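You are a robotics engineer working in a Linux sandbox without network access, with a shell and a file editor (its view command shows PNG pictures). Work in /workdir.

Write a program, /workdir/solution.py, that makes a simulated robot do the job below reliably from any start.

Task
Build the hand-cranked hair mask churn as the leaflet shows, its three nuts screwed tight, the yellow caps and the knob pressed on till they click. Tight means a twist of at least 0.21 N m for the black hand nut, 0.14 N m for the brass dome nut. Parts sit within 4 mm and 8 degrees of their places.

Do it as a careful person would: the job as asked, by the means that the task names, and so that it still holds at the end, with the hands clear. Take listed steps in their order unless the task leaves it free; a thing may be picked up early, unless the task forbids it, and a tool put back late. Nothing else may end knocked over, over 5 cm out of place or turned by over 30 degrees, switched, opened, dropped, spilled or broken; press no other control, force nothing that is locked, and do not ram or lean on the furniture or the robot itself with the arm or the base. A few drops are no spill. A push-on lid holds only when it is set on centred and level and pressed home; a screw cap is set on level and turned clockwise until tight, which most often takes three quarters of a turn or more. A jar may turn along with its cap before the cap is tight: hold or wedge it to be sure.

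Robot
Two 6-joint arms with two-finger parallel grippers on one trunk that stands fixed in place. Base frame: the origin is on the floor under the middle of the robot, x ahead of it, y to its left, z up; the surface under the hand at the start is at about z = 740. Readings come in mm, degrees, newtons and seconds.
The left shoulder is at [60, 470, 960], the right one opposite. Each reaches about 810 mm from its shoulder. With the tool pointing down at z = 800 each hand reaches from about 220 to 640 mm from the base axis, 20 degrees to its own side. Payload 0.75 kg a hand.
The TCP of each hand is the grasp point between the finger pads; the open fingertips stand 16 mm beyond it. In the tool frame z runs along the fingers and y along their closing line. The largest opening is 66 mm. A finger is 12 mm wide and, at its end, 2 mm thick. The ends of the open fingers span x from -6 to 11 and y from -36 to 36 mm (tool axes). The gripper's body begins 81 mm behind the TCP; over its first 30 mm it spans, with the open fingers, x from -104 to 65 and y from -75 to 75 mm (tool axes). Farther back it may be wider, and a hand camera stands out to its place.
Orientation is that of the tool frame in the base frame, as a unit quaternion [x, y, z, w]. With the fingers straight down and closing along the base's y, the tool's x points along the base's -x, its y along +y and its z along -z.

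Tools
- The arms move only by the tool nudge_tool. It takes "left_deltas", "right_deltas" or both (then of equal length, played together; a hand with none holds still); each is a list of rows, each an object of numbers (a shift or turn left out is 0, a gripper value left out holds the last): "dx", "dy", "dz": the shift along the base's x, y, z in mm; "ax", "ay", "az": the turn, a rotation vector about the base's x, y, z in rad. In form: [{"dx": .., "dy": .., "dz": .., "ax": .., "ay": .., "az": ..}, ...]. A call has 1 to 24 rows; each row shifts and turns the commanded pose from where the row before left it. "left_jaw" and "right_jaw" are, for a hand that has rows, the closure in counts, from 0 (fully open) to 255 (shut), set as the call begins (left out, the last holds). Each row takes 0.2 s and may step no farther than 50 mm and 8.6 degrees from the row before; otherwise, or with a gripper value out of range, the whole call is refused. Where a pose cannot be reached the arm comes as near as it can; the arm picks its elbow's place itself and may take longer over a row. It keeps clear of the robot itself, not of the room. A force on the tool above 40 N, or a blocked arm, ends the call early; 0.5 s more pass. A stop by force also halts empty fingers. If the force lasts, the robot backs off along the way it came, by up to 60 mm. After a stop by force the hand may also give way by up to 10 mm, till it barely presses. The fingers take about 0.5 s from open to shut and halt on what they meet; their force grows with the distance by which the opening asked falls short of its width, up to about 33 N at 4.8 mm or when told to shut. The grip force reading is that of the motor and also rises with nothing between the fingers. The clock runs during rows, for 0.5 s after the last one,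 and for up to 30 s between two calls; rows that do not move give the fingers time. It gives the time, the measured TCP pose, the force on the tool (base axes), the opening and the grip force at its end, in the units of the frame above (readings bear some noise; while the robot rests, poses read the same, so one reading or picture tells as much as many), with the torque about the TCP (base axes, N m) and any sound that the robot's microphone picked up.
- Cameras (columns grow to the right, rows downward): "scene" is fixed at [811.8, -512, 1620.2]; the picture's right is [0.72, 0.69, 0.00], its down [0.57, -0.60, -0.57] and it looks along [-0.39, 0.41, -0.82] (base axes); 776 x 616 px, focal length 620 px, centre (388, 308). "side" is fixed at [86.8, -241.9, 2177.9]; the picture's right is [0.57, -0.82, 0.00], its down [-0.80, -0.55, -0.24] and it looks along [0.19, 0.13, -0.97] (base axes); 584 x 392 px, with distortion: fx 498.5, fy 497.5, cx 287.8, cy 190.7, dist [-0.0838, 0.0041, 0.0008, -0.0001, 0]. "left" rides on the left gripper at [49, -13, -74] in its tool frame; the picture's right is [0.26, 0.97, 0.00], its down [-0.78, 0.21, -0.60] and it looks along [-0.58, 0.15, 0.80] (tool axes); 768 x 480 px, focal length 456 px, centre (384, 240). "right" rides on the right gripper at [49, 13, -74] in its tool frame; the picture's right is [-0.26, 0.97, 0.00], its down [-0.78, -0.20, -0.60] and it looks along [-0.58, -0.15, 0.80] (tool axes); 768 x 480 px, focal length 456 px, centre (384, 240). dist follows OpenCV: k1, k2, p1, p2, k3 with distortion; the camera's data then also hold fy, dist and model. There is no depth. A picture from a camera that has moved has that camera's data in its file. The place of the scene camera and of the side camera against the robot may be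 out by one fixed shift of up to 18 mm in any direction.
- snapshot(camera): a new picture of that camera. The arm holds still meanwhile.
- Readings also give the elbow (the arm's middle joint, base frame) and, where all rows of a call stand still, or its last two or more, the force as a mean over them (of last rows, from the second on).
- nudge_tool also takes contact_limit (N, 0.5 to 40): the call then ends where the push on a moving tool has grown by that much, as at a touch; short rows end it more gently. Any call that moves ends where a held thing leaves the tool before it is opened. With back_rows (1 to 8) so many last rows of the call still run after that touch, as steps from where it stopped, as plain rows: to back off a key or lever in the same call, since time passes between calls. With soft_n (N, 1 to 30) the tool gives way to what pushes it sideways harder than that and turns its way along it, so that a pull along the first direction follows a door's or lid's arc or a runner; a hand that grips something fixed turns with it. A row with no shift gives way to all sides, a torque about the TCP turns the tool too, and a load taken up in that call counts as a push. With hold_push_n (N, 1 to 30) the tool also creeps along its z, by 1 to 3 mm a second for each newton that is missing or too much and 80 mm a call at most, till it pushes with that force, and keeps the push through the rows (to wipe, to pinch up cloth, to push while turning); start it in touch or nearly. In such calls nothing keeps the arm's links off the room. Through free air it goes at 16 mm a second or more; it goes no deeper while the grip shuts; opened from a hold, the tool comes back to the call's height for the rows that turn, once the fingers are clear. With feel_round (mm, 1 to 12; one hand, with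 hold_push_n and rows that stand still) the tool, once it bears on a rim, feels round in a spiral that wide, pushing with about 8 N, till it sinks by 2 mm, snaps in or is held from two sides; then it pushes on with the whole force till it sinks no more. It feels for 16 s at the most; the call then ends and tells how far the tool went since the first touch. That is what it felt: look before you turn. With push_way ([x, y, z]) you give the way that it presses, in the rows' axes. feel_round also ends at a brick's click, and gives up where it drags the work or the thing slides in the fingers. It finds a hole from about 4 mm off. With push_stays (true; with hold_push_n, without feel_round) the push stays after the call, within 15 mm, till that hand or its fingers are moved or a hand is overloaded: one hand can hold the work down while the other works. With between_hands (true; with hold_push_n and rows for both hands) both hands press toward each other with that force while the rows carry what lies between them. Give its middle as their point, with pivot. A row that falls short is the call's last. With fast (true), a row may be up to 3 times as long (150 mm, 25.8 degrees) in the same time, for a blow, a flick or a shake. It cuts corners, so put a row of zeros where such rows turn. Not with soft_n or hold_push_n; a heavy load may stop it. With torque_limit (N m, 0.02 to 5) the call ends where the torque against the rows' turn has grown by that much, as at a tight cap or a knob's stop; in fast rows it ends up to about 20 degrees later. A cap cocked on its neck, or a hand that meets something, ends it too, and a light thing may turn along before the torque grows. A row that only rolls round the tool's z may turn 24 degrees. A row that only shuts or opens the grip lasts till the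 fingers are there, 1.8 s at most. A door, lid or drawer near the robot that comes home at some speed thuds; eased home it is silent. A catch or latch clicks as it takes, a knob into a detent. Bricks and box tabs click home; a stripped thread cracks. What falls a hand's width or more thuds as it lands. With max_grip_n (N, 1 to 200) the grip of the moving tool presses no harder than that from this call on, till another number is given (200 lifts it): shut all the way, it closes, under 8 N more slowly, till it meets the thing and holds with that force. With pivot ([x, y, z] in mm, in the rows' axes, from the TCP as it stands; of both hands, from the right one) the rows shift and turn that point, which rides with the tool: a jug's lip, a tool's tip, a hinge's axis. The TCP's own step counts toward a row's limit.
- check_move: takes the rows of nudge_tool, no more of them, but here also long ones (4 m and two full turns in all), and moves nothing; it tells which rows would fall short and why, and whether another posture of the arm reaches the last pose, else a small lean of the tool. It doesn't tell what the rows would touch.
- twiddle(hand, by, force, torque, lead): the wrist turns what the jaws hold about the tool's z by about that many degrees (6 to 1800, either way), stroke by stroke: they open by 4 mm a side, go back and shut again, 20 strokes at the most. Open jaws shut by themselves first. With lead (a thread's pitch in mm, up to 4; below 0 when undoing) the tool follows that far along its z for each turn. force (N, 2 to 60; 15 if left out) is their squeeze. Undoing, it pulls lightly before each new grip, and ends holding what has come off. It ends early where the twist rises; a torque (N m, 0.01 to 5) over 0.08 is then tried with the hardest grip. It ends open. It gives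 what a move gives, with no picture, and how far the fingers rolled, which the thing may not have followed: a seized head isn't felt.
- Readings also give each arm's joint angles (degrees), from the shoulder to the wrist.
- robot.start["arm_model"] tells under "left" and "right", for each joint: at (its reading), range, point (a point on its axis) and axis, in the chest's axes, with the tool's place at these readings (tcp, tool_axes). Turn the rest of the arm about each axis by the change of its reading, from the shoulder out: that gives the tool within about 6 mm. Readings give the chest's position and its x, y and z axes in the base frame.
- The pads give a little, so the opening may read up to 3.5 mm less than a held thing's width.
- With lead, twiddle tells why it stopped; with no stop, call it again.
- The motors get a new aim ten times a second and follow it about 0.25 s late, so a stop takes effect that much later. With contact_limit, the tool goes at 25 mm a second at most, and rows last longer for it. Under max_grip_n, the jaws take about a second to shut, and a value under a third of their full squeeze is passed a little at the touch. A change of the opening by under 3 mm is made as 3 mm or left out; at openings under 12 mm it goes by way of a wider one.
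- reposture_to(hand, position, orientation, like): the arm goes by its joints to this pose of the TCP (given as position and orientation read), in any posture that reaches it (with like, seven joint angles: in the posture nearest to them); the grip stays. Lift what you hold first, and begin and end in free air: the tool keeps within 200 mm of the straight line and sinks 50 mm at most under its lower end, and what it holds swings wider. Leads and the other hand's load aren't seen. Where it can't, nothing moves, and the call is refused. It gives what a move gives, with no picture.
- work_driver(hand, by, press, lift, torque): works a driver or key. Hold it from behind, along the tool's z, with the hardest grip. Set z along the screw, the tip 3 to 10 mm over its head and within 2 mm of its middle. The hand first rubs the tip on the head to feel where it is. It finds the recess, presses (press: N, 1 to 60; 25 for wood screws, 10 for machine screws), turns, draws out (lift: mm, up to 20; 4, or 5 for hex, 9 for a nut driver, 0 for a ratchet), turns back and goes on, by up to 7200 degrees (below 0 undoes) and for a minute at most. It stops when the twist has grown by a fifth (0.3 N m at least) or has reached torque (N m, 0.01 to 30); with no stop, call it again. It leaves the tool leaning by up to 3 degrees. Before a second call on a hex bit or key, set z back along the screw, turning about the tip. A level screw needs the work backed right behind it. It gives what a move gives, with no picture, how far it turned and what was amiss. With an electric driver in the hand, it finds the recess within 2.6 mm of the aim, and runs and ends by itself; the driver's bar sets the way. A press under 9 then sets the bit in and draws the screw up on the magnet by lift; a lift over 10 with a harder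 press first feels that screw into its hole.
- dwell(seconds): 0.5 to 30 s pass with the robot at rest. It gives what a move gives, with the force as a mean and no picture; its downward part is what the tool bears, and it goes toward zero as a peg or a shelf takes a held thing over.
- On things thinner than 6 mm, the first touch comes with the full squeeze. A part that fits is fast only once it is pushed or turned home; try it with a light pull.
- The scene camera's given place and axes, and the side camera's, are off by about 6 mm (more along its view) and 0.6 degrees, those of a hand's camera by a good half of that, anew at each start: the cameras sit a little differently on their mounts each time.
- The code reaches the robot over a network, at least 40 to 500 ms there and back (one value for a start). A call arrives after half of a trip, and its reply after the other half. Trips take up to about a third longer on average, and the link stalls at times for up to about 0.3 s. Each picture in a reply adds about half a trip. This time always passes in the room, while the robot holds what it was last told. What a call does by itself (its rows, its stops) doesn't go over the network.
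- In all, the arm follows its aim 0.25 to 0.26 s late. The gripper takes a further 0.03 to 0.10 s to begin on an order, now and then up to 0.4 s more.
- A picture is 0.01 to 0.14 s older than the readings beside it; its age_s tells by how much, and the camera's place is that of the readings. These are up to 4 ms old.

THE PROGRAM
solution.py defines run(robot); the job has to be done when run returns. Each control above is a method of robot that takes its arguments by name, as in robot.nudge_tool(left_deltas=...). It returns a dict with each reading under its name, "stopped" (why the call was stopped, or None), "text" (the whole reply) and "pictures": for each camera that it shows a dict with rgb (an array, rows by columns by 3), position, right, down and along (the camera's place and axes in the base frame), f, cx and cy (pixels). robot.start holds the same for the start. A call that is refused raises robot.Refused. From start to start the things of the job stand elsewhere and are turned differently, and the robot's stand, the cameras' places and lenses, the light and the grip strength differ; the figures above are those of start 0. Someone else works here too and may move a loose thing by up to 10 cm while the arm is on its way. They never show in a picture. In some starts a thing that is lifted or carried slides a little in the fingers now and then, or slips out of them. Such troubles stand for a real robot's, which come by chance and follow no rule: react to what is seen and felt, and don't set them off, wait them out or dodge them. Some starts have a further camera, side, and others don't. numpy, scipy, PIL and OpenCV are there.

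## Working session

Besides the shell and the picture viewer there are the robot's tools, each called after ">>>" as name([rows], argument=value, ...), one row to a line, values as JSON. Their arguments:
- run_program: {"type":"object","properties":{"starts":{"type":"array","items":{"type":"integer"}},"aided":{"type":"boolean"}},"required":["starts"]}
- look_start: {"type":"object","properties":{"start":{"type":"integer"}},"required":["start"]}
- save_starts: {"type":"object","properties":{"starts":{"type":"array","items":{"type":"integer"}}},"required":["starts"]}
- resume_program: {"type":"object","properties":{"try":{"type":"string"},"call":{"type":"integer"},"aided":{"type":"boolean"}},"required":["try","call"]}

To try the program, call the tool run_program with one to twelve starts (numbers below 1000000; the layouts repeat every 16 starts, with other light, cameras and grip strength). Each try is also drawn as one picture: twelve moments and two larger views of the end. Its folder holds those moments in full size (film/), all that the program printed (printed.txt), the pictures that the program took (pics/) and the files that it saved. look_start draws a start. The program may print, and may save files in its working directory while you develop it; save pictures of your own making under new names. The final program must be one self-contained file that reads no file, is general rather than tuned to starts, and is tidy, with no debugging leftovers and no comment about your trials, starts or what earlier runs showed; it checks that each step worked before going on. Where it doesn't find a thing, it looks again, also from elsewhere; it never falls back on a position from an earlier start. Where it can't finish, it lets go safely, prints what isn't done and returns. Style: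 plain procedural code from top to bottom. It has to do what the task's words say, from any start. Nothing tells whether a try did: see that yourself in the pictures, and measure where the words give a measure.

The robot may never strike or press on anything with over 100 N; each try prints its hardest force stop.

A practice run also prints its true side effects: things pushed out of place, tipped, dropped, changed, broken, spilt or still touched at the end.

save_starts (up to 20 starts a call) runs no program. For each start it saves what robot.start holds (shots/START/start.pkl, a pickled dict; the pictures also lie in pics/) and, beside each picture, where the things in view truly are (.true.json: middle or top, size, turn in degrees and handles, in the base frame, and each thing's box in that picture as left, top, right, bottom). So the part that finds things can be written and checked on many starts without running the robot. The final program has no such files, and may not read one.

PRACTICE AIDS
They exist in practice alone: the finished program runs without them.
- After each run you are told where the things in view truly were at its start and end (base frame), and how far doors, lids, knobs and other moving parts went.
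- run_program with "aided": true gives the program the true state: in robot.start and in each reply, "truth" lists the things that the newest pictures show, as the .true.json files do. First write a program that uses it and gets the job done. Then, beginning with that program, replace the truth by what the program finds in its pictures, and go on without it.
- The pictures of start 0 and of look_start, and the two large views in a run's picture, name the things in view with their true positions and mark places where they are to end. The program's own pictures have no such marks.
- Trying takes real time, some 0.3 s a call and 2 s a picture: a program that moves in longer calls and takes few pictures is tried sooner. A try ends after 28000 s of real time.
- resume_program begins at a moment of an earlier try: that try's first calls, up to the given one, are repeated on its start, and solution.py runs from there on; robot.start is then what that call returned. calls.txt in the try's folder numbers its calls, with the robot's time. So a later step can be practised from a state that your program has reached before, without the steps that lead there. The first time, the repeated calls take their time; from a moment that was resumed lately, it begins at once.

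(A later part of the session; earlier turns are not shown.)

```bash
cd /workdir; cat src/s4_arms.py src/s5_survey.py
```

```text
# ---------------------------------------------------------------- arms

SIDE = {'left': 1, 'right': -1}
SHOULDER = {hand: np.array([60, 470. * side, 960]) for hand, side in SIDE.items()}
UPPER_ARM, FOREARM, HAND = np.array([59.55, 0, 300]), 300., 199.8
DOWN = np.diag([-1., 1, -1])
RUN_UP = np.array([.3, .9, .5, .4, .4, .3]) * DEG
STIFFNESS = np.array([2, 5.3, 3.5, 1.2, 2.1, 1]) * 1000 / DEG
MOUNT = {hand: pose(rot_z(165.1 * DEG * side) @ rot_y(36.6 * DEG) @ rot_z(-90 * DEG), [48.7, -12.8 * side, -74.4])
         for hand, side in SIDE.items()}
FINGER = np.array([[8.42, 0, 15.37], [8.32, 1.5, 15.77], [-1.33, -.15, 15], [-.79, 1.5, 14],
                   [18.12, 6.5, -38.07], [19.32, 25.3, -38.77], [-19.67, 4.9, -35.83], [-13.19, 19, -40.95]])
KNUCKLE = np.array([[x, y, z] for x, z in ((19, -38), (28.5, -49), (31.5, -60), (-24, -45), (-24, -75), (20, -72)) for y in (5, 34)])
arms, things = {}, {}


def chain(hand, q):
    """The tool's pose as the robot reckons it from joint angles q, with a point on each joint's axis and the axes."""
    waist = rot_z(q[0])
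    upper = waist @ rot_y(q[1])
    fore = upper @ rot_y(q[2])
    rolled = fore @ rot_z(q[3])
    tool = rolled @ rot_y(q[4]) @ rot_z(q[5])
    elbow = SHOULDER[hand] + upper @ UPPER_ARM
    wrist = elbow + fore[:, 2] * FOREARM
    return (pose(tool, wrist + tool[:, 2] * HAND), np.array([SHOULDER[hand], SHOULDER[hand], elbow, wrist, wrist, wrist]),
            np.array([UP, waist[:, 1], waist[:, 1], fore[:, 2], rolled[:, 1], tool[:, 2]]))


def solve_chain(hand, T):
    """The joint angles for one pose or many, with the arm stretched out towards those that lie too far."""
    w = T[..., :3, 3] - T[..., :3, 2] * HAND - SHOULDER[hand]
    upper, crook = norm(UPPER_ARM), np.arctan2(UPPER_ARM[0], UPPER_ARM[2])
    bend = np.arccos(np.clip((norm(w) ** 2 - upper ** 2 - FOREARM ** 2) / (2 * upper * FOREARM), -1, 1))
    waist = np.arctan2(w[..., 1], w[..., 0])
    lift = np.arctan2(norm(w[..., :2]), w[..., 2]) - np.arctan2(FOREARM * np.sin(bend), upper + FOREARM * np.cos(bend)) - crook
    M = rot_y(-lift - bend - crook) @ rot_z(-waist) @ T[..., :3, :3]
    return np.stack([waist, lift, bend + crook, np.arctan2(M[..., 1, 2], M[..., 0, 2]), lean(M),
                     np.arctan2(M[..., 2, 1], -M[..., 2, 0])], -1)


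def set_errors(hand, errors):
    """An arm's error figures are six offsets of its joints' readings and a twist of its shoulder."""
    arms[hand].update(errors=errors, offsets=errors[:6], stand=twist(errors[6:], SHOULDER[hand]))


def tool_at(hand, q):
    """The tool's true pose at joint readings q."""
    return arms[hand]['stand'] @ chain(hand, q + arms[hand]['offsets'])[0]


def joints_for(hand, T):
    """The joint readings at which the tool truly is at T."""
    return solve_chain(hand, inverse(arms[hand]['stand']) @ T) - arms[hand]['offsets']


def note(reply):
    """Takes the readings of a reply in."""
    for hand, side in SIDE.items():
        read = chain(hand, np.delete(reply[hand + '_joint angles'], 2) * DEG * [-side, 1, 1, -side, 1, -side])[0]
        q = solve_chain(hand, shifted(read, (reply[hand + '_position'] - read[:3, 3]) / 2))
        arms[hand].update(q=q, T=tool_at(hand, q), width=reply[hand + '_width'], force=np.array(reply[hand + '_contact_force']))
    return reply


def row(step):
    return dict(zip(('dx', 'dy', 'dz', 'ax', 'ay', 'az'), map(float, step)))


def send(rows, jaw=None, **options):
    """Plays the rows of one hand or both, up to a stop, and notices when a held part is gone."""
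    if jaw is not None:
        options.update({hand + '_jaw': int(np.clip(round(255 * (1 - jaw / 66)), 0, 255)) for hand in rows})
    for first in range(0, max(map(len, rows.values())), 24):
        reply = note(robot.nudge_tool(**{hand + '_deltas': rows[hand][first:first + 24] for hand in rows}, **options))
        for hand in rows:
            arm = arms[hand]
            if reply['stopped']:
                arm['slack'] = np.zeros(6)
            if arm['held'] and (arm['width'] < 1 or 'left the tool' in (reply['stopped'] or '')):
                key, arm['held'] = arm['held'], None
                things[key].update(T=arm['T'] @ arm['grip'], lost=True)
                raise Trouble(f'the {key} has slipped out of the {hand} hand')
        if reply['stopped']:
            break
    return reply


def in_place(hand, rows, **options):
    """Plays rows that leave the aims of all joints but the last as they are."""
    arm = arms[hand]
    aim = arm['q'] + arm['slack']
    reply = send({hand: rows}, **options)
    if not reply['stopped']:
        arm['slack'] = np.r_[(aim - arm['q'])[:5], 0]
    return reply


def set_jaw(hand, width, **options):
    return in_place(hand, [row([0])], jaw=width, **options)


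def friction(hand, q):
    """How far each joint trails its aim; at the shoulder that grows with the reach."""
    wrist = chain(hand, q)[1][3]
    return np.array([.15, .1 + .0016 * norm((wrist - SHOULDER[hand])[:2]), .42, .18, .25, .1]) * DEG


def aim_for(hand, q):
    """The pose that has to be commanded for the joints to sag to the readings q."""
    T, points, axes = chain(hand, q)
    levers = (np.cross(UP, apply(T, [0, 0, -100]) - points) * axes).sum(1)
    return chain(hand, q - levers * np.array([0, .65, .52, 2, 1.3, 0]) * DEG / 300)[0]


def rows_along(hand, path, pace):
    """The rows that lead an arm through a list of joint readings, each joint's aim ahead by what its friction takes."""
    q, slack = arms[hand]['q'], arms[hand]['slack']
    aim, lead, rows = aim_for(hand, q + slack), np.clip(slack / friction(hand, q), -1, 1), []
    for goal in path:
        travel = norm(tool_at(hand, goal)[:3, 3] - tool_at(hand, q)[:3, 3])
        count = int(max(travel / pace, np.abs((goal - q) * [1, 1, 1, 1, 1, .7]).sum() / (7.5 * DEG))) + 1
        step = (goal - q) / count
        for _ in range(count):
            q, lead = q + step, np.clip(lead + step / (.08 * DEG), -1, 1)
            T = aim_for(hand, q + friction(hand, q) * lead)
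            move = np.r_[T[:3, 3] - aim[:3, 3], turn_vector(T[:3, :3] @ aim[:3, :3].T)]
            pieces = int(max(norm(move[:3]) / 48, norm(move[3:]) / (8.4 * DEG))) + 1
            rows += [row(move / pieces)] * pieces
            aim = T
    return rows, friction(hand, q) * lead


def follow(paths, pace=30., rest=0, touching=False, **options):
    """Leads one arm or both along paths of joint readings, and keeps track of how far their aims lie from where they are."""
    plans = {hand: rows_along(hand, path, pace) for hand, path in paths.items()}
    length = max(len(rows) for rows, _ in plans.values()) + rest
    for hand, (_, lead) in plans.items():
        arms[hand]['slack'] = lead
    reply = send({hand: rows + [row([0])] * (length - len(rows)) for hand, (rows, _) in plans.items()}, **options)
    if touching and not reply['stopped']:
        for hand, path in paths.items():
            arms[hand]['slack'] = arms[hand]['slack'] + path[-1] - arms[hand]['q']
    return reply


def straight(hand, start, end, step=25.):
    """Joint angles along the straight way between two poses."""
    move = untwist(end @ inverse(start), start[:3, 3])
    count = int(max(norm(move[:3]) / step, norm(move[3:]) / (7 * DEG))) + 1
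    return [joints_for(hand, twist(move * k / count, start[:3, 3]) @ start) for k in range(1, count + 1)]


def go(hand, T, **options):
    return follow({hand: straight(hand, arms[hand]['T'], T)}, **options)


def nudge(hand, way, **options):
    return go(hand, shifted(arms[hand]['T'], way), **options)


def roll(hand, to, pace=23, **options):
    """Turns the last joint alone to a reading, by pace degrees a row."""
    arm = arms[hand]
    angle = to - arm['q'][5]
    count = int(abs(angle) / (pace * DEG)) + 1
    step = aim_for(hand, arm['q'] + arm['slack'])[:3, 2] * angle / count
    return in_place(hand, [row([0, 0, 0, *step])] * count, **options)


def line_up(hand, T, way, points, within, run_up):
    """Brings the tool to T, with each joint's friction taken up in the sense in which it turns to go on along a way.

    It comes again, making up for the mean of its misses, while some points of the tool lie farther than within from their lines.
    """
    arm, q = arms[hand], joints_for(hand, T)
    start = q - run_up * RUN_UP * np.sign(joints_for(hand, shifted(T, 10 * way)) - q)
    for count in range(1, 7):
        path = straight(hand, arm['T'], tool_at(hand, start)) + list(np.linspace(start, q, 4 * run_up + 1)) + [q]
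        if follow({hand: path}, pace=16)['stopped']:
            raise Trouble(f'the {hand} hand met something')
        miss = apply(T, points) - apply(arm['T'], points)
        if norm(np.cross(miss, way)).max() < within and np.abs(miss @ way).max() < 3:
            break
        arm['slack'] = arm['slack'] + (1 - 1 / count) * (q - arm['q'])


def bear(hand, T, force):
    """Aims the tool at T, and beyond by as much as its joints give under a straight downward push with that force."""
    q = joints_for(hand, T)
    read, points, axes = chain(hand, q)
    torques = (np.cross(apply(read, [0, 0, 12]) - points, -force * UP) * axes).sum(1)
    return follow({hand: [q + torques / STIFFNESS]}, pace=3, rest=3, touching=True)


def finger_corners(corners, width):
    return [(corners + [0, width / 2, 0]) * [1, side, 1] for side in (-1, 1)]


def look(hand):
    return make_view(hand, robot.snapshot(camera=hand)['pictures'][hand])


def make_view(hand, picture):
    arm = arms[hand]
    view = dict(image=cv2.GaussianBlur(np.float32(picture['rgb']), (0, 0), .8), f=picture['f'], hand=hand, q=arm['q'],
                centre=np.array([picture['cx'] - .5, picture['cy'] - .5]), tool=arm['T'], T=arm['T'] @ arm['mount'])
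    mask_fingers(view, arm['width'])
    return view


def mask_fingers(view, width):
    """Marks the pixels of a view that the fingers leave free."""
    covered = np.zeros(view['image'].shape[:2], np.uint8)
    for corners in finger_corners(FINGER, width) + finger_corners(KNUCKLE, width):
        cv2.fillConvexPoly(covered, cv2.convexHull(np.int32(project(view, apply(view['tool'], corners)))), 1)
    view['free'] = cv2.dilate(covered, np.ones((9, 9))) == 0


def measure_mount(hand, views):
    """Finds where the camera sits on the hand from the outlines of the open fingers."""
    image = np.max([view['image'] for view in views], 0)
    view = dict(image=image, f=views[0]['f'], centre=views[0]['centre'], T=MOUNT[hand], free=np.ones(image.shape[:2], bool))
    spread, t = np.array([2.5, 2.5, 2.5, .005, .005, .005]), np.linspace(.03, .97, 24)[:, None]
    for reach in (14, 10, 7, 5, 3, 2, 1.5, 1.5):
        parts = []
        for corners in finger_corners(FINGER, 66):
            uv = project(view, corners)
            hull = cv2.convexHull(np.float32(uv), returnPoints=False)[:, 0]
            for a, b in zip(hull, np.roll(hull, -1)):
                if min(a, b) < 4:
                    points = (corners[a] + t * (corners[b] - corners[a]))[::1 if norm(uv[b] - uv[a]) > 20 else 8]
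                    parts.append(np.c_[points, np.tile(unit(uv[b] - uv[a])[::-1] * [1, -1], (len(points), 1))])
        parts = np.vstack(parts)
        parts = parts[in_picture(view, project(view, parts[:, :3])) & (parts[:, 2] > -22)]
        line = dict(points=parts[:, :3], uv=project(view, parts[:, :3]), n=parts[:, 3:])
        span = int(2 * reach) + 2
        grey = profiles(image, line['uv'], line['n'], span).mean(2)
        rise = np.maximum(grey[:, 2:] - grey[:, :-2], 0) ** 3 / (grey[:, :-2] + 8) + 1e-9
        offset = rise @ np.arange(1 - span, span) / rise.sum(1)
        eye = view['T'][:3, 3]
        A, so_far, x = -sensitivity(view, line, eye), untwist(view['T'] @ inverse(MOUNT[hand]), MOUNT[hand][:3, 3]), np.zeros(6)
        for _ in range(5):
            weight = 1 / (1 + ((offset - A @ x) / (.5 * reach)) ** 2)
            x = np.linalg.solve(A.T @ (A * weight[:, None]) + np.diag(spread ** -2), A.T @ (weight * offset) - so_far / spread ** 2)
        view['T'] = twist(x, eye) @ view['T']
    arms[hand]['mount'] = view['T']
    return np.median(np.abs(offset - A @ x))


def start_arms():
    for hand in SIDE:
        arms[hand] = dict(mount=MOUNT[hand], slack=np.zeros(6), cast=np.zeros(2), held=None)
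        set_errors(hand, np.zeros(12))
    note(robot.start)
# ---------------------------------------------------------------- calibrating the arms

TABLE, MAT = 740., 748.
FLAT = np.array([30, 30, .05, .0005, .0005, .1])
ERROR_SPREAD = np.r_[np.array([.7, .5, .5, 2.2, 1.5, 2.5]) * DEG, 4, 2.5, 1.7, .005, .006, .003]
VIEW_SPREAD = np.array([.4, .4, .4, .001, .001, .001])


def aim_view(view, residue=np.zeros(6)):
    """Sets a view's pose from its joint readings and the arm's present error figures."""
    view['tool'] = tool_at(view['hand'], view['q'])
    T = view['tool'] @ arms[view['hand']]['mount']
    view['T'] = twist(residue, T[:3, 3]) @ T


def calibrate(views, parts, reaches):
    """Adjusts the arms' error figures and the places of flat-standing parts till the outlines lie on the edges in all views."""
    first_view = 24 + 6 * len(parts)
    spread = np.concatenate([ERROR_SPREAD] * 2 + [FLAT] * len(parts) + [VIEW_SPREAD] * len(views))
    x = np.r_[arms['left']['errors'], arms['right']['errors'], np.zeros(len(spread) - 24)]
    for reach in reaches:
        H, g = np.diag(spread ** -2), -x / spread ** 2
        for j, view in enumerate(views):
            hand, eye = view['hand'], view['T'][:3, 3]
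            _, points, axes = chain(hand, view['q'] + arms[hand]['offsets'])
            points, axes = np.vstack([points, [SHOULDER[hand]] * 3]), np.vstack([axes, np.eye(3)])
            carry = np.insert(np.c_[np.cross(axes, eye - points), axes], [6] * 3, np.eye(3, 6), 0).T
            for i, part in enumerate(parts):
                line = outline(view, part, parts)
                if len(line['uv']) > 10:
                    offset, strength = seek(view, line, reach)
                    by_camera = -sensitivity(view, line, eye)
                    A = np.c_[by_camera @ carry, sensitivity(view, line, part['T'][:3, 3]), by_camera]
                    weight = strength * (1 + line['contour']) / (1 + (offset / reach) ** 2) ** 2 / (2 * reach ** 2)
                    k = np.r_[np.arange(12) + 12 * (hand == 'right'), np.arange(6) + 24 + 6 * i, np.arange(6) + first_view + 6 * j]
                    H[np.ix_(k, k)] += A.T @ (A * weight[:, None])
                    g[k] += A.T @ (weight * offset)
        step = np.linalg.solve(H, g)
        x += step
        set_errors('left', x[:12].copy())
        set_errors('right', x[12:24].copy())
        for part, change in zip(parts, step[24:].reshape(-1, 6)):
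            part['T'] = twist(change, part['T'][:3, 3]) @ part['T']
        for view, residue in zip(views, x[first_view:].reshape(-1, 6)):
            aim_view(view, residue)
            view['residue'] = residue
```

```bash
cd /workdir; cat src/s6_finding.py src/s7_planning.py
```

```text
# ---------------------------------------------------------------- finding the parts

# A colour is log(red / green), log(green / blue) and log(brightness / the picture's median), each with its spread.
COLOURS = dict(mat=((0, .23, 0), (.06, .07, .6)), green=((-.29, .33, -.3), (.1, .09, .6)), blue=((-.3, -.27, -.3), (.16, .17, .7)),
               red=((1.15, .26, -.7), (.35, .2, .8)), yellow=((.31, 1.4, -.2), (.1, .3, .6)), brass=((.35, 1.2, -.5), (.12, .35, .7)),
               brown=((.55, .6, -.6), (.13, .17, .6)), black=((.05, .15, -1.1), (.09, .15, .35)),
               white=((.09, .17, .4), (.04, .05, .3)), cream=((.11, .23, 0), (.04, .08, .6)), steel=((.07, .22, 0), (.1, .12, .8)))
CELL = 4.
GRID = np.stack(np.meshgrid(np.arange(200, 760, CELL), np.arange(-700, 640, CELL), indexing='ij'), -1)


def coloured(view, colour):
    """How well each pixel has a colour; steel has to show edges that cross as well."""
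    if colour not in view:
        logs = np.log(view['image'] + 6)
        grey = logs.mean(2)
        tint = np.dstack([logs[..., :2] - logs[..., 1:] - arms[view['hand']]['cast'], grey - np.median(grey[view['free']])])
        mean, spread = np.float32(COLOURS[colour])
        likeness = np.exp(-.5 * (((tint - mean) / spread) ** 2).sum(2))
        if colour == 'steel':
            corners = cv2.cornerMinEigenVal(cv2.GaussianBlur(grey, (0, 0), 1), 13)
            likeness = np.minimum(2.5 * cv2.GaussianBlur(likeness, (0, 0), 3), 1) * corners / (corners + 6e-4)
        view[colour] = np.float16(likeness)
    return np.float32(view[colour])


def measure_cast(hand, views):
    """Finds a camera's colour cast from the mat."""
    logs = np.log(np.vstack([view['image'][view['free']][::50] for view in views]) + 6)
    tints, cast = logs[:, :2] - logs[:, 1:] - COLOURS['mat'][0][:2], np.zeros(2)
    for width in (.1, .07, .05, .04):
        cast = np.median(tints[norm(tints - cast) < width], 0)
    arms[hand]['cast'] = np.float32(cast)


def floor(points):
    """The height of the mat or the table under some points."""
    if 'mat' not in things:
        return np.full(np.shape(points)[:-1], MAT)
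    mat = things['mat']
    inside = np.abs((points[..., :2] - mat['T'][:2, 3]) @ mat['T'][:2, :2]) < mat['skin'][:, :2].max(0) - .7
    return np.where(inside.all(-1), MAT, TABLE)


def on_table(points):
    """Which points lie on the part of the table that is round the mat and in front of the leaflet."""
    x, y = np.moveaxis(points[..., :2] - things['mat']['T'][:2, 3], -1, 0)
    return (x > -210) & (x < np.where(np.abs(y) < 290, 180, 230)) & (y > -600) & (y < 520)


def settled(part, R, xy):
    """A part with its middle over xy, turned by R and lowered onto what lies beneath."""
    T = pose(R, np.r_[xy[:2], 0] - R @ part['middle'])
    skin = apply(T, part['skin'])
    lift = (floor(skin) - skin[:, 2]).max() + {'bridge': 8, 'mat': -8}.get(part['name'], 0)
    return dict(part, T=shifted(T, UP * lift))


def attitudes(part):
    """The ways in which a part can rest on level ground."""
    found = []
    for tilt in part['rests']:
        period = 360 / part['teeth'] if 'teeth' in part else part['period'] if tilt in (0, 180) else 360
        count = int(period * DEG * min(part['size'], 150) / 5) + 1
        found += [rot_z(k * period * DEG / count) @ rot_y(tilt * DEG) @ rot_z(45 * DEG * (tilt == 90)) for k in range(count)]
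    return found


def slopes(part, xy):
    """The tilts that the mat's edge may give a part near xy."""
    found = [np.eye(3)]
    if 'mat' in things and part['size'] < 60:
        mat = things['mat']
        local = (xy - mat['T'][:2, 3]) @ mat['T'][:2, :2]
        beyond = np.abs(local) - mat['skin'][:, :2].max(0)
        axis = np.argmax(beyond)
        if abs(beyond[axis]) < part['size']:
            along = np.cross(UP, mat['T'][:3, axis] * np.sign(local[axis]))
            found += [turn(along * share * min(8 / part['size'], .6)) for share in (.6, 1.1)]
    return found


def uncovered(view, parts):
    """The pixels of a view that neither the fingers nor some parts cover."""
    free = np.uint8(view['free'])
    for part in parts:
        for s in part['solids']:
            if 'outline' in s and part['name'] != 'mat':
                rim = s['outline'].get('corners', s['outline']['p'][::3])
                points = apply(part['T'], np.vstack([np.c_[rim, np.full(len(rim), z)] for z in (s['z0'], s['z1'])]))
                if ((points - view['T'][:3, 3]) @ view['T'][:3, 2]).min() > 10:
                    hull = cv2.convexHull(np.int32(project(view, points)))
                    cv2.polylines(cv2.fillConvexPoly(free, hull, 0), [hull], True, 0, 11)
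    return free


def top_view(views, colour, height, others):
    """How well the views agree on a colour at each cell of the grid, at a height above the floor."""
    points = np.dstack([GRID, floor(GRID) + height])
    total, weights = 0, .05
    for view in views:
        uv = np.float32(project(view, points))
        weight = (300 / norm(points - view['T'][:3, 3])) ** 4 * cv2.remap(uncovered(view, others), uv, None, cv2.INTER_NEAREST)
        total = total + weight * cv2.remap(cv2.blur(coloured(view, colour), (5, 5)), uv, None, cv2.INTER_LINEAR)
        weights = weights + weight
    return np.float32(total / weights)


def stencil(part, R):
    """A filter that answers where a part's footprint stands out from its surroundings."""
    corners = (part['skin'] - part['middle']) @ R.T
    half = int(norm(corners[:, :2]).max() / CELL) + 4
    inside = np.zeros((2 * half + 1,) * 2, np.float32)
    cv2.fillConvexPoly(inside, cv2.convexHull(np.int32(np.round(corners[:, 1::-1] / CELL + half))), 1)
    around = cv2.dilate(inside, np.ones((7, 7))) - inside
    return inside / inside.sum() - .7 * around / around.sum()


def candidates(views, part, others, count, allowed):
    """The likeliest places of a kind of part, each with the attitudes that suit it."""
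    height = {'mat': 0, 'base': 16, 'bridge': 16, 'big gear': 12, 'bar': 11, 'paddle': 20, 'crank': 8, 'pot': 10}.get(part['name'], part['height'] * .6)
    evidence = top_view(views, part['colour'], height, others)
    ways = attitudes(part)
    scores = np.array([cv2.filter2D(evidence, -1, stencil(part, R), borderType=cv2.BORDER_CONSTANT) for R in ways])
    best = scores.max(0) * allowed
    found = []
    while len(found) < count and best.max() > max(.02, .2 * scores.max()):
        i, j = np.unravel_index(best.argmax(), best.shape)
        near = scores[:, max(i - 2, 0):i + 3, max(j - 2, 0):j + 3].max((1, 2))
        margin = .97 if part['size'] > 100 else .6
        found.append((GRID[i, j], [R for R, score in zip(ways, near) if score >= margin * best[i, j]]))
        best[norm(GRID - GRID[i, j]) < max(20, .7 * part['size'])] = 0
    return found


def glide(views, part, others, reach):
    """Shifts a part over the table, by up to reach, to where its outline lies best on edges; gives it with that score."""
    steps = np.arange(-reach, reach + .1, 1.5)
    shifts = np.stack(np.meshgrid(steps, steps, [0.]), -1).reshape(-1, 3)
    total, count = 0, 20
    for view in views:
        line = outline(view, part, others)
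        pick = slice(None, None, len(line['uv']) // 120 + 1)
        k = np.round(np.arctan2(line['n'][pick, 1], line['n'][pick, 0]) * 8 / np.pi).astype(int) % 8
        uv = line['uv'][pick, None] + project(view, middle(part) + shifts) - project(view, middle(part))
        uv = np.clip(uv + .5, 0, np.array(view['free'].shape[::-1]) - 1).astype(int)
        total, count = total + edge_maps(view)[k[:, None], uv[..., 1], uv[..., 0]].sum(0, float), count + len(k)
    return total.max() / count, dict(part, T=shifted(part['T'], shifts[total.argmax()]))


def best_views(views, point, count):
    def rank(view):
        return norm(point - view['T'][:3, 3]) / (.01 + in_picture(view, project(view, point + 15 * np.r_[np.eye(3), -np.eye(3)])).mean() ** 3)
    return [view for view in sorted(views, key=rank)[:count] if in_picture(view, project(view, point[None]))[0]]


def colour_share(views, part, others):
    """How much of a part's outline has the part's colour on its inside."""
    values = [0.]
    for view in views:
        line = outline(view, part, others)
        pick = line['contour'] & ~np.array([s['steel'] for s in part['solids']])[line['solid']]
        uv = (line['uv'] - 2.5 * line['n'] + .5)[pick].astype(int)
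        values += list(coloured(view, part['colour'])[uv[:, 1], uv[:, 0]])
    return np.mean(values)


def refined(views, part, others, spread, reaches=(4, 3, 2, 1.5, 1.2)):
    motion, share, _, _ = fit(views, [part], middle(part), spread, others, reaches=reaches)
    return dict(moved(part, motion), share=share)


def best_tooth(views, part, others):
    """A gear turned by whole teeth so that its square fits the views best."""
    turns = np.arange(0, part['period'], 360 / part['teeth']) * DEG
    fits = [refined(views, dict(part, T=part['T'] @ at(0, 0, 0, a)), others, [1, 1, .3, .01, .01, .03], (1.2,)) for a in turns]
    return max(fits, key=lambda guess: guess['share'])


def identify(views, part, xy, ways, others):
    """The pose near xy in which a kind of part fits the views best."""
    large = part['size'] > 100
    views = best_views(views, np.r_[xy, MAT + 10], 6 if large else 4)
    if not views:
        return dict(part, score=0)
    tilts = slopes(part, xy)
    guesses = sorted((glide(views[:3], settled(part, tilt @ R, xy), others, {'pot': 36, 'base': 15, 'bridge': 15, 'paddle': 15}.get(part['name'], 9)) for R in ways for tilt in tilts),
                     key=lambda guess: -guess[0])
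    give = .12 if len(tilts) > 1 else .01
    spread = [4, 4, .3 + 10 * give, give, give, .1]
    fits = [refined(views, settled(guess, guess['T'][:3, :3], middle(guess)), others, spread) for _, guess in guesses[:4]]
    best = max(fits, key=lambda guess: guess['share'])
    if 'teeth' in part:
        best = best_tooth(views, best, others)
    return dict(best, score=best['share'] * min(1, colour_share(views, best, others) / .3))


def find(views, part, others, count=1, within=True):
    """Up to count parts of a kind that the views show apart from the others, the best first."""
    allowed = within & on_table(GRID)
    for other in others:
        if other['name'] != 'mat':
            corners = cv2.convexHull(np.int32((apply(other['T'], other['skin'])[:, 1::-1] - GRID[0, 0, ::-1]) / CELL + .5))
            allowed = allowed & (cv2.fillConvexPoly(np.zeros(allowed.shape, np.uint8), corners, 1) == 0)
    tries = count + (4 if part['colour'] == 'steel' else 2 if part['size'] < 100 else 1)
    fits = [identify(views, part, xy, ways, others) for xy, ways in candidates(views, part, others, tries, allowed)]
    found = []
    for guess in sorted(fits, key=lambda guess: -guess['score']):
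        if guess['score'] > .1 and all(norm(middle(guess) - middle(other)) > 18 for other in found):
            found.append(guess)
    return found


def find_mat(views):
    """Finds the mat, and with it a first calibration of both arms."""
    xy, ways = candidates(views, KINDS['mat'], [], 1, True)[0]
    mat = settled(KINDS['mat'], ways[len(ways) // 2], xy)
    masks = [cv2.morphologyEx(cv2.blur(coloured(view, 'mat'), (3, 3)), cv2.MORPH_CLOSE, np.ones((41, 41))) for view in views]
    calibrate([dict(view, image=cv2.merge([100 + 100 * mask] * 3)) for view, mask in zip(views, masks)], [mat],
              (50, 40, 30, 25, 20, 16, 12, 9, 7, 5))
    for view in views:
        aim_view(view)
    calibrate(views, [mat], (5, 4, 3))
    return mat


def find_all(views, names):
    """Enters the parts of some kinds in things, the clearest first."""
    for least in (.55, .4):
        wanted = [KINDS[name] for name in names if len(of_kind(name)) < KINDS[name]['count']]
        fits = [guess for part in wanted for guess in find(views, part, list(things.values()), part['count'] - len(of_kind(part['name'])))]
        for guess in sorted(fits, key=lambda guess: -guess['score']):
            count = len(of_kind(guess['name']))
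            if guess['score'] > least and count < guess['count'] and all(norm(middle(guess) - middle(p)) > 18 or p['size'] > 100 for p in things.values()):
                things[guess['name'] + ' 2' * count] = guess


def of_kind(name):
    return [part for part in things.values() if part['name'] == name]
# ---------------------------------------------------------------- planning

def block(low, high, step=11.):
    axes = [np.linspace(a, b, int((b - a) / step) + 2) for a, b in zip(low, high)]
    points = np.stack(np.meshgrid(*axes), -1).reshape(-1, 3)
    return points[((points == low) | (points == high)).any(1)]


def wireframe(corners, step):
    return np.vstack([np.linspace(a, b, int(norm(b - a) / step) + 2) for i, a in enumerate(corners) for b in corners[:i]])


def thinned(points, cell):
    return points[np.unique(np.round(points / cell), axis=0, return_index=True)[1]]


BODY = thinned(np.vstack([block([-24, -75, -115], [24, 75, -81]), block([-35, -35, -240], [35, 35, -81]),
                          block([-104, -28, -135], [-30, 28, -84]), block([24, -25, -98], [66, 25, -70])]), 8)
CLAW = np.vstack([FINGER, thinned(wireframe(FINGER, 2), 4), thinned(wireframe(KNUCKLE, 4), 8)])
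MAP_CORNER, MAP_CELL = np.array([0., -800.]), 2.
MAP = np.stack(np.meshgrid(np.arange(450), np.arange(800), indexing='ij'), -1) * MAP_CELL + MAP_CORNER
# The ribs and pegs of the mat, on which parts are laid out.
HOLDERS = kind('holders', 'mat', [solid(box(8, 58, u, 103), 0, 8) for u in (-90, 90)] +
               [solid(circle(4, u, v), 0, 30) for u, v in ((200, 28), (275, 28), (350, 48), (350, 113))])
REACH = 588.
TILTS = np.arange(-50, 101, 5)
PARK = {hand: pose(DOWN, [290, 400 * side, 1040]) for hand, side in SIDE.items()}
# Where a kind is gripped: x, y, height of the fingertips, how far they reach past its axis, width, step of the closing direction.
HOLDS = {'base': [(x, 0, z, 6, 8, 15) for x in (105, -105) for z in (40, 70, 95, 110.5)],
         'pot': [(0, y, 42, 10, 3, 15) for y in (52.5, -52.5)],
         'bar': [(x, 0, 22, 9, 6, 15) for x in (20, -20)],
         'paddle': [(0, 0, 62, 8, 12, 15)],
         'sleeve': [(0, 0, 58, 10, 20, 15)],
         'bridge': [(x, 0, -2, 6, 50, 180) for x in (-5, -15, 5, 15)],
         'nut': [(0, 0, z, 5, 29, 15) for z in (4, 6)],
         'collar': [(0, 0, z, 3, 24, 15) for z in (1, 3)],
         'bush': [(0, 0, z, 3, 28, 15) for z in (7, 9)],
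         'gear': [(0, 0, z, 4, 47, 36) for z in (2, 4)],
         'cap': [(0, 0, z, 5, 18, 15) for z in (2, 4)],
         'big gear': [(0, 0, 16, 8, 24, 15)],
         'crank': [(0, 0, z, 4, 32, 15) for z in (1, 3)],
         'knob': [(0, 0, 12, 6, 22, 15)],
         'dome nut': [(0, 0, z, 6, 24, 15) for z in (3, 6)]}


def grasps(name, tilts):
    """The tool's poses in a part's frame at which it can be gripped, and a cost for each. A tilt above 0 lowers the camera."""
    found, costs = [], []
    for x, y, low, past, _, step in HOLDS[name]:
        yaws = np.arange(0, 360, step) + 90 * (name == 'gear')
        tilt, yaw = (a.ravel() * DEG for a in np.meshgrid(tilts, yaws))
        R = rot_y(-tilt) @ DOWN
        centre = np.outer(low + past * np.cos(tilt) + 5 * np.abs(np.sin(tilt)), UP) + [0, y, 0]
        found.append(pose(rot_z(yaw), [x, 0, 0]) @ pose(R, centre - R @ [3 * ('nut' not in name), 0, 15.5 - past]))
        costs.append(np.abs(tilt / DEG - 12) / 30 + .5 * (low > HOLDS[name][0][2]) + np.abs(x - HOLDS[name][0][0]) / 30 * (name == 'bridge'))
    return np.vstack(found), np.concatenate(costs)


def opening(name):
    return min(max(HOLDS[name][0][4] + 12, 18), 59)


def cells(points):
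    index = np.round((points[..., :2] - MAP_CORNER) / MAP_CELL).astype(int)
    return np.clip(index[..., 0], 0, MAP.shape[0] - 1), np.clip(index[..., 1], 0, MAP.shape[1] - 1)


def heights(parts):
    """A map of the heights of the table, the leaflet, the wall and some parts."""
    if 'mat' not in things:
        return np.full(MAP.shape[:2], MAT + 122, np.float32)
    x, y = np.moveaxis(MAP - things['mat']['T'][:2, 3], -1, 0)
    H = np.where((x > 260) | (x < -230), TABLE + 50, floor(MAP))
    H = np.where((x > 195) & (np.abs(y) < 270), TABLE + 30 + 1.3 * (x - 195), H)
    H = np.float32(np.where(y < -622, 2000, H))
    shapes = []
    for part in (*parts, dict(HOLDERS, T=things['mat']['T'])):
        for s in part['solids'] * (part['name'] != 'mat'):
            rim = s['rod'] if 'rod' in s else [np.r_[p, z] for p in s['outline']['p'][::2] for z in (s['z0'], s['z1'])]
            points = apply(part['T'], np.array(rim))
            shapes.append((points[:, 2].max(), points, 'rod' in s or any(hole.get('r', 0) > 30 for hole in s['holes'])))
    drawn = np.zeros_like(H)
    for top, points, hollow in sorted(shapes, key=lambda shape: shape[0]):
        hull = cv2.convexHull(np.int32((points[:, 1::-1] - MAP_CORNER[::-1]) / MAP_CELL * 16))
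        if hollow:
            cv2.polylines(drawn, [hull], True, top, 1, shift=4)
        else:
            cv2.fillConvexPoly(drawn, hull, top, shift=4)
    return np.maximum(H, drawn)


def grown(H, margin):
    size = 2 * round(margin / MAP_CELL) + 1
    return cv2.dilate(H, cv2.getStructuringElement(cv2.MORPH_ELLIPSE, (size, size)))


def headroom(H, T, points):
    """For each pose, how far the lowest of some points that ride with it lies above a map of heights."""
    W = apply(T, points)
    return (W[..., 2] - H[cells(W)]).min(-1)


def strain(hand, T):
    """How awkward tool poses are for an arm; infinite where it cannot take them."""
    q = joints_for(hand, T) / DEG
    wrist = norm(apply(inverse(arms[hand]['stand']) @ T, [0, 0, -HAND]) - SHOULDER[hand])
    able = ((wrist < REACH) & (wrist > 230) & (q[..., 1] < 67) & (q[..., 2] < 160) & (np.abs(q[..., 3]) < 115) & (q[..., 4] > 18) &
            (q[..., 4] < 118) & (np.abs(q[..., 5]) < 160))
    cost = ((np.maximum(wrist - 535, 0) / 35) ** 2 + (q[..., 3] / 70) ** 2 + (q[..., 5] / 110) ** 2 +
            (np.maximum(45 - q[..., 4], 0) / 20) ** 2)
    return np.where(able, cost, np.inf)


def grip_costs(hand, T, part, others, rise):
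    """What it costs to grip a part among others with the tool at each of the poses T, and to go up from there by rise."""
    cost = np.maximum(strain(hand, T), strain(hand, shifted(T, UP * rise)) - 1.5)
    able = np.flatnonzero(np.isfinite(cost))
    fingers = np.vstack(finger_corners(CLAW, opening(part['name'])))
    around, every = heights(others), heights([*others, part])
    for H, points, least, penalty in ((grown(every, 2), fingers, 0, np.inf), (grown(every, 8), BODY, 5, np.inf),
                                      (grown(around, 5), fingers, -.1, 1.), (grown(around, 16), BODY, 14, .7)):
        for batch in np.array_split(able, len(able) // 400 + 1):
            cost[batch] += np.where(headroom(H, T[batch], points) < least, penalty, 0)
        able = able[np.isfinite(cost[able])]
    return cost


def apart(key):
    return [part for name, part in things.items() if name != key]


def turned(T, period):
    """The poses that look like T for a part with this period."""
    return T @ pose(rot_z(np.arange(0, 360, period or 15) * DEG), np.zeros(3))


def plan_grip(key, start, goals, rise, tilts=TILTS):
    """The cost, hand and grasp that best take a part from its pose start to one of some goals, and that goal."""
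    part, best = things[key], (np.inf,)
    G, own = grasps(part['name'], tilts)
    for hand in SIDE:
        cost = own + grip_costs(hand, start @ G, dict(part, T=start), apart(key), 50)
        able = np.flatnonzero(np.isfinite(cost))
        if len(able):
            T = (goals[:, None] @ G[able]).reshape(-1, 4, 4)
            total = cost[able] + 1.5 * grip_costs(hand, T, dict(part, T=goals[0]), apart(key), rise).reshape(len(goals), -1)
            i, j = np.unravel_index(total.argmin(), total.shape)
            best = min(best, (total[i, j], hand, G[able[j]], goals[i]), key=lambda plan: plan[0])
    return best


def outer_points(hand, width=0):
    """Points on the outside of a hand, opened at least to a width, and of what it holds, in the tool's frame."""
    arm = arms[hand]
    points = [BODY, *finger_corners(CLAW[::3], max(arm['width'], width))]
    return np.vstack(points + ([apply(arm['grip'], things[arm['held']]['skin'])] if arm['held'] else []))


def travel(hand, T, jaw=None):
    """Takes a hand, with what it holds, to a pose: straight up, across where that clears everything, and straight down."""
    arm = arms[hand]
    points = outer_points(hand, jaw or 0)
    H = grown(heights(apart(arm['held'])), 14)
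    ways = []
    for up, down, via in np.ndindex(7, 7, 2):
        ends = shifted(arm['T'], UP * up * 25), shifted(T, UP * down * 25)
        detour = [shifted(PARK[hand], [70, -200 * SIDE[hand], 0])] * via
        q = joints_for(hand, np.array([ends[0], *detour, ends[1]]))
        if (up == 0 or np.isfinite(strain(hand, ends[0]))) and (down == 0 or np.isfinite(strain(hand, ends[1]))):
            ways.append((up + down + 5 * via, up, down, ends, q))
    best = (-np.inf,)
    for _, up, down, ends, q in sorted(ways, key=lambda way: way[0]):
        samples = np.vstack([np.linspace(a, b, int(np.abs(b - a).max() / (2.5 * DEG)) + 2) for a, b in zip(q, q[1:])])
        room = headroom(H, np.array([tool_at(hand, sample) for sample in samples]), points).min()
        best = max(best, (room, up, down, ends, q), key=lambda way: way[0])
        if room > 16:
            break
    room, up, down, ends, q = best
    if room < 0:
        raise Trouble(f'the {hand} hand has no clear way')
    if up:
        go(hand, ends[0], pace=20)
    path = list(q[1:]) + straight(hand, ends[1], T) * (down > 0)
    if follow({hand: path}, pace=24 if arm['held'] else 36, rest=1, jaw=jaw)['stopped']:
        raise Trouble(f'the {hand} hand was stopped on its way')


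def park(hand):
    if norm(arms[hand]['T'][:3, 3] - PARK[hand][:3, 3]) > 15:
        travel(hand, PARK[hand])


def other(hand):
    return 'left' if hand == 'right' else 'right'


def sighting(hand, point, yaw, distance):
    """The pose, as upright as the arm's reach allows, from which a hand's camera sees a point from a distance or a little more."""
    outwards = unit(np.r_[point[:2] - SHOULDER[hand][:2], 0])
    R = np.array([turn(np.cross(outwards, UP) * tilt * DEG) for tilt in range(0, 60, 5)]) @ rot_z(-SIDE[hand] * yaw * DEG) @ DOWN
    H = grown(heights(list(things.values())), 14)
    for more in (0, 30, 60):
        T = pose(R, point - R @ apply(MOUNT[hand], (distance + more) * unit(np.array([0, -.2, 1]))))
        able = np.flatnonzero((strain(hand, T) < 4) & (headroom(H, T, outer_points(hand, 66)) > 16))
        if len(able):
            return T[able[0]]
    return None


def vantage(hand, near, point, radius):
    """The pose, close to near and turned like it, from which a hand's camera best sees what lies round a point, past its fingers and load."""
    arm, R = arms[hand], near[:3, :3]
    rays = unit(np.array([(u, v, 1) for u in (0, -.2, .2, -.4, .4) for v in (-.1, -.25)]))
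    distances = np.repeat(np.arange(110, 260, 20.) + radius, len(rays))
    T = pose(R, point - apply(arm['mount'], np.tile(rays, (8, 1)) * distances[:, None]) @ R.T)
    room = headroom(grown(heights(apart(arm['held'])), 14), T, outer_points(hand, 66 * (not arm['held'])))
    able = np.flatnonzero((room > 16) & np.isfinite(strain(hand, T)))
    if not len(able):
        raise Trouble(f'the {hand} hand has no place to look from')
    ring = point + np.c_[circle(radius)['p'][::3], np.ones(len(circle(radius)['p'][::3]))]
    view = dict(T=arm['mount'], tool=np.eye(4), f=456, centre=np.array([384, 240]), image=np.zeros((480, 768)))
    mask_fingers(view, arm['width'] if arm['held'] else 66)
    costs = []
    for i in able:
        shown, eye = in_picture(view, project(view, apply(inverse(T[i]), ring))), apply(T[i], arm['mount'][:3, 3])
        for key, part in things.items():
            back = inverse(T[i] @ arm['grip'] if key == arm['held'] else part['T'])
            if key == arm['held'] or (part.get('seat') is not None and norm(middle(part) - point) < 150):
                shown &= ~hidden(part['solids'], apply(back, ring), apply(back, eye))
        costs.append(distances[i] + 250 * (1 - shown.mean()) + 3 * (i % len(rays)) + .5 * norm(T[i, :3, 3] - near[:3, 3]))
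    return T[able[np.argmin(costs)]]
```

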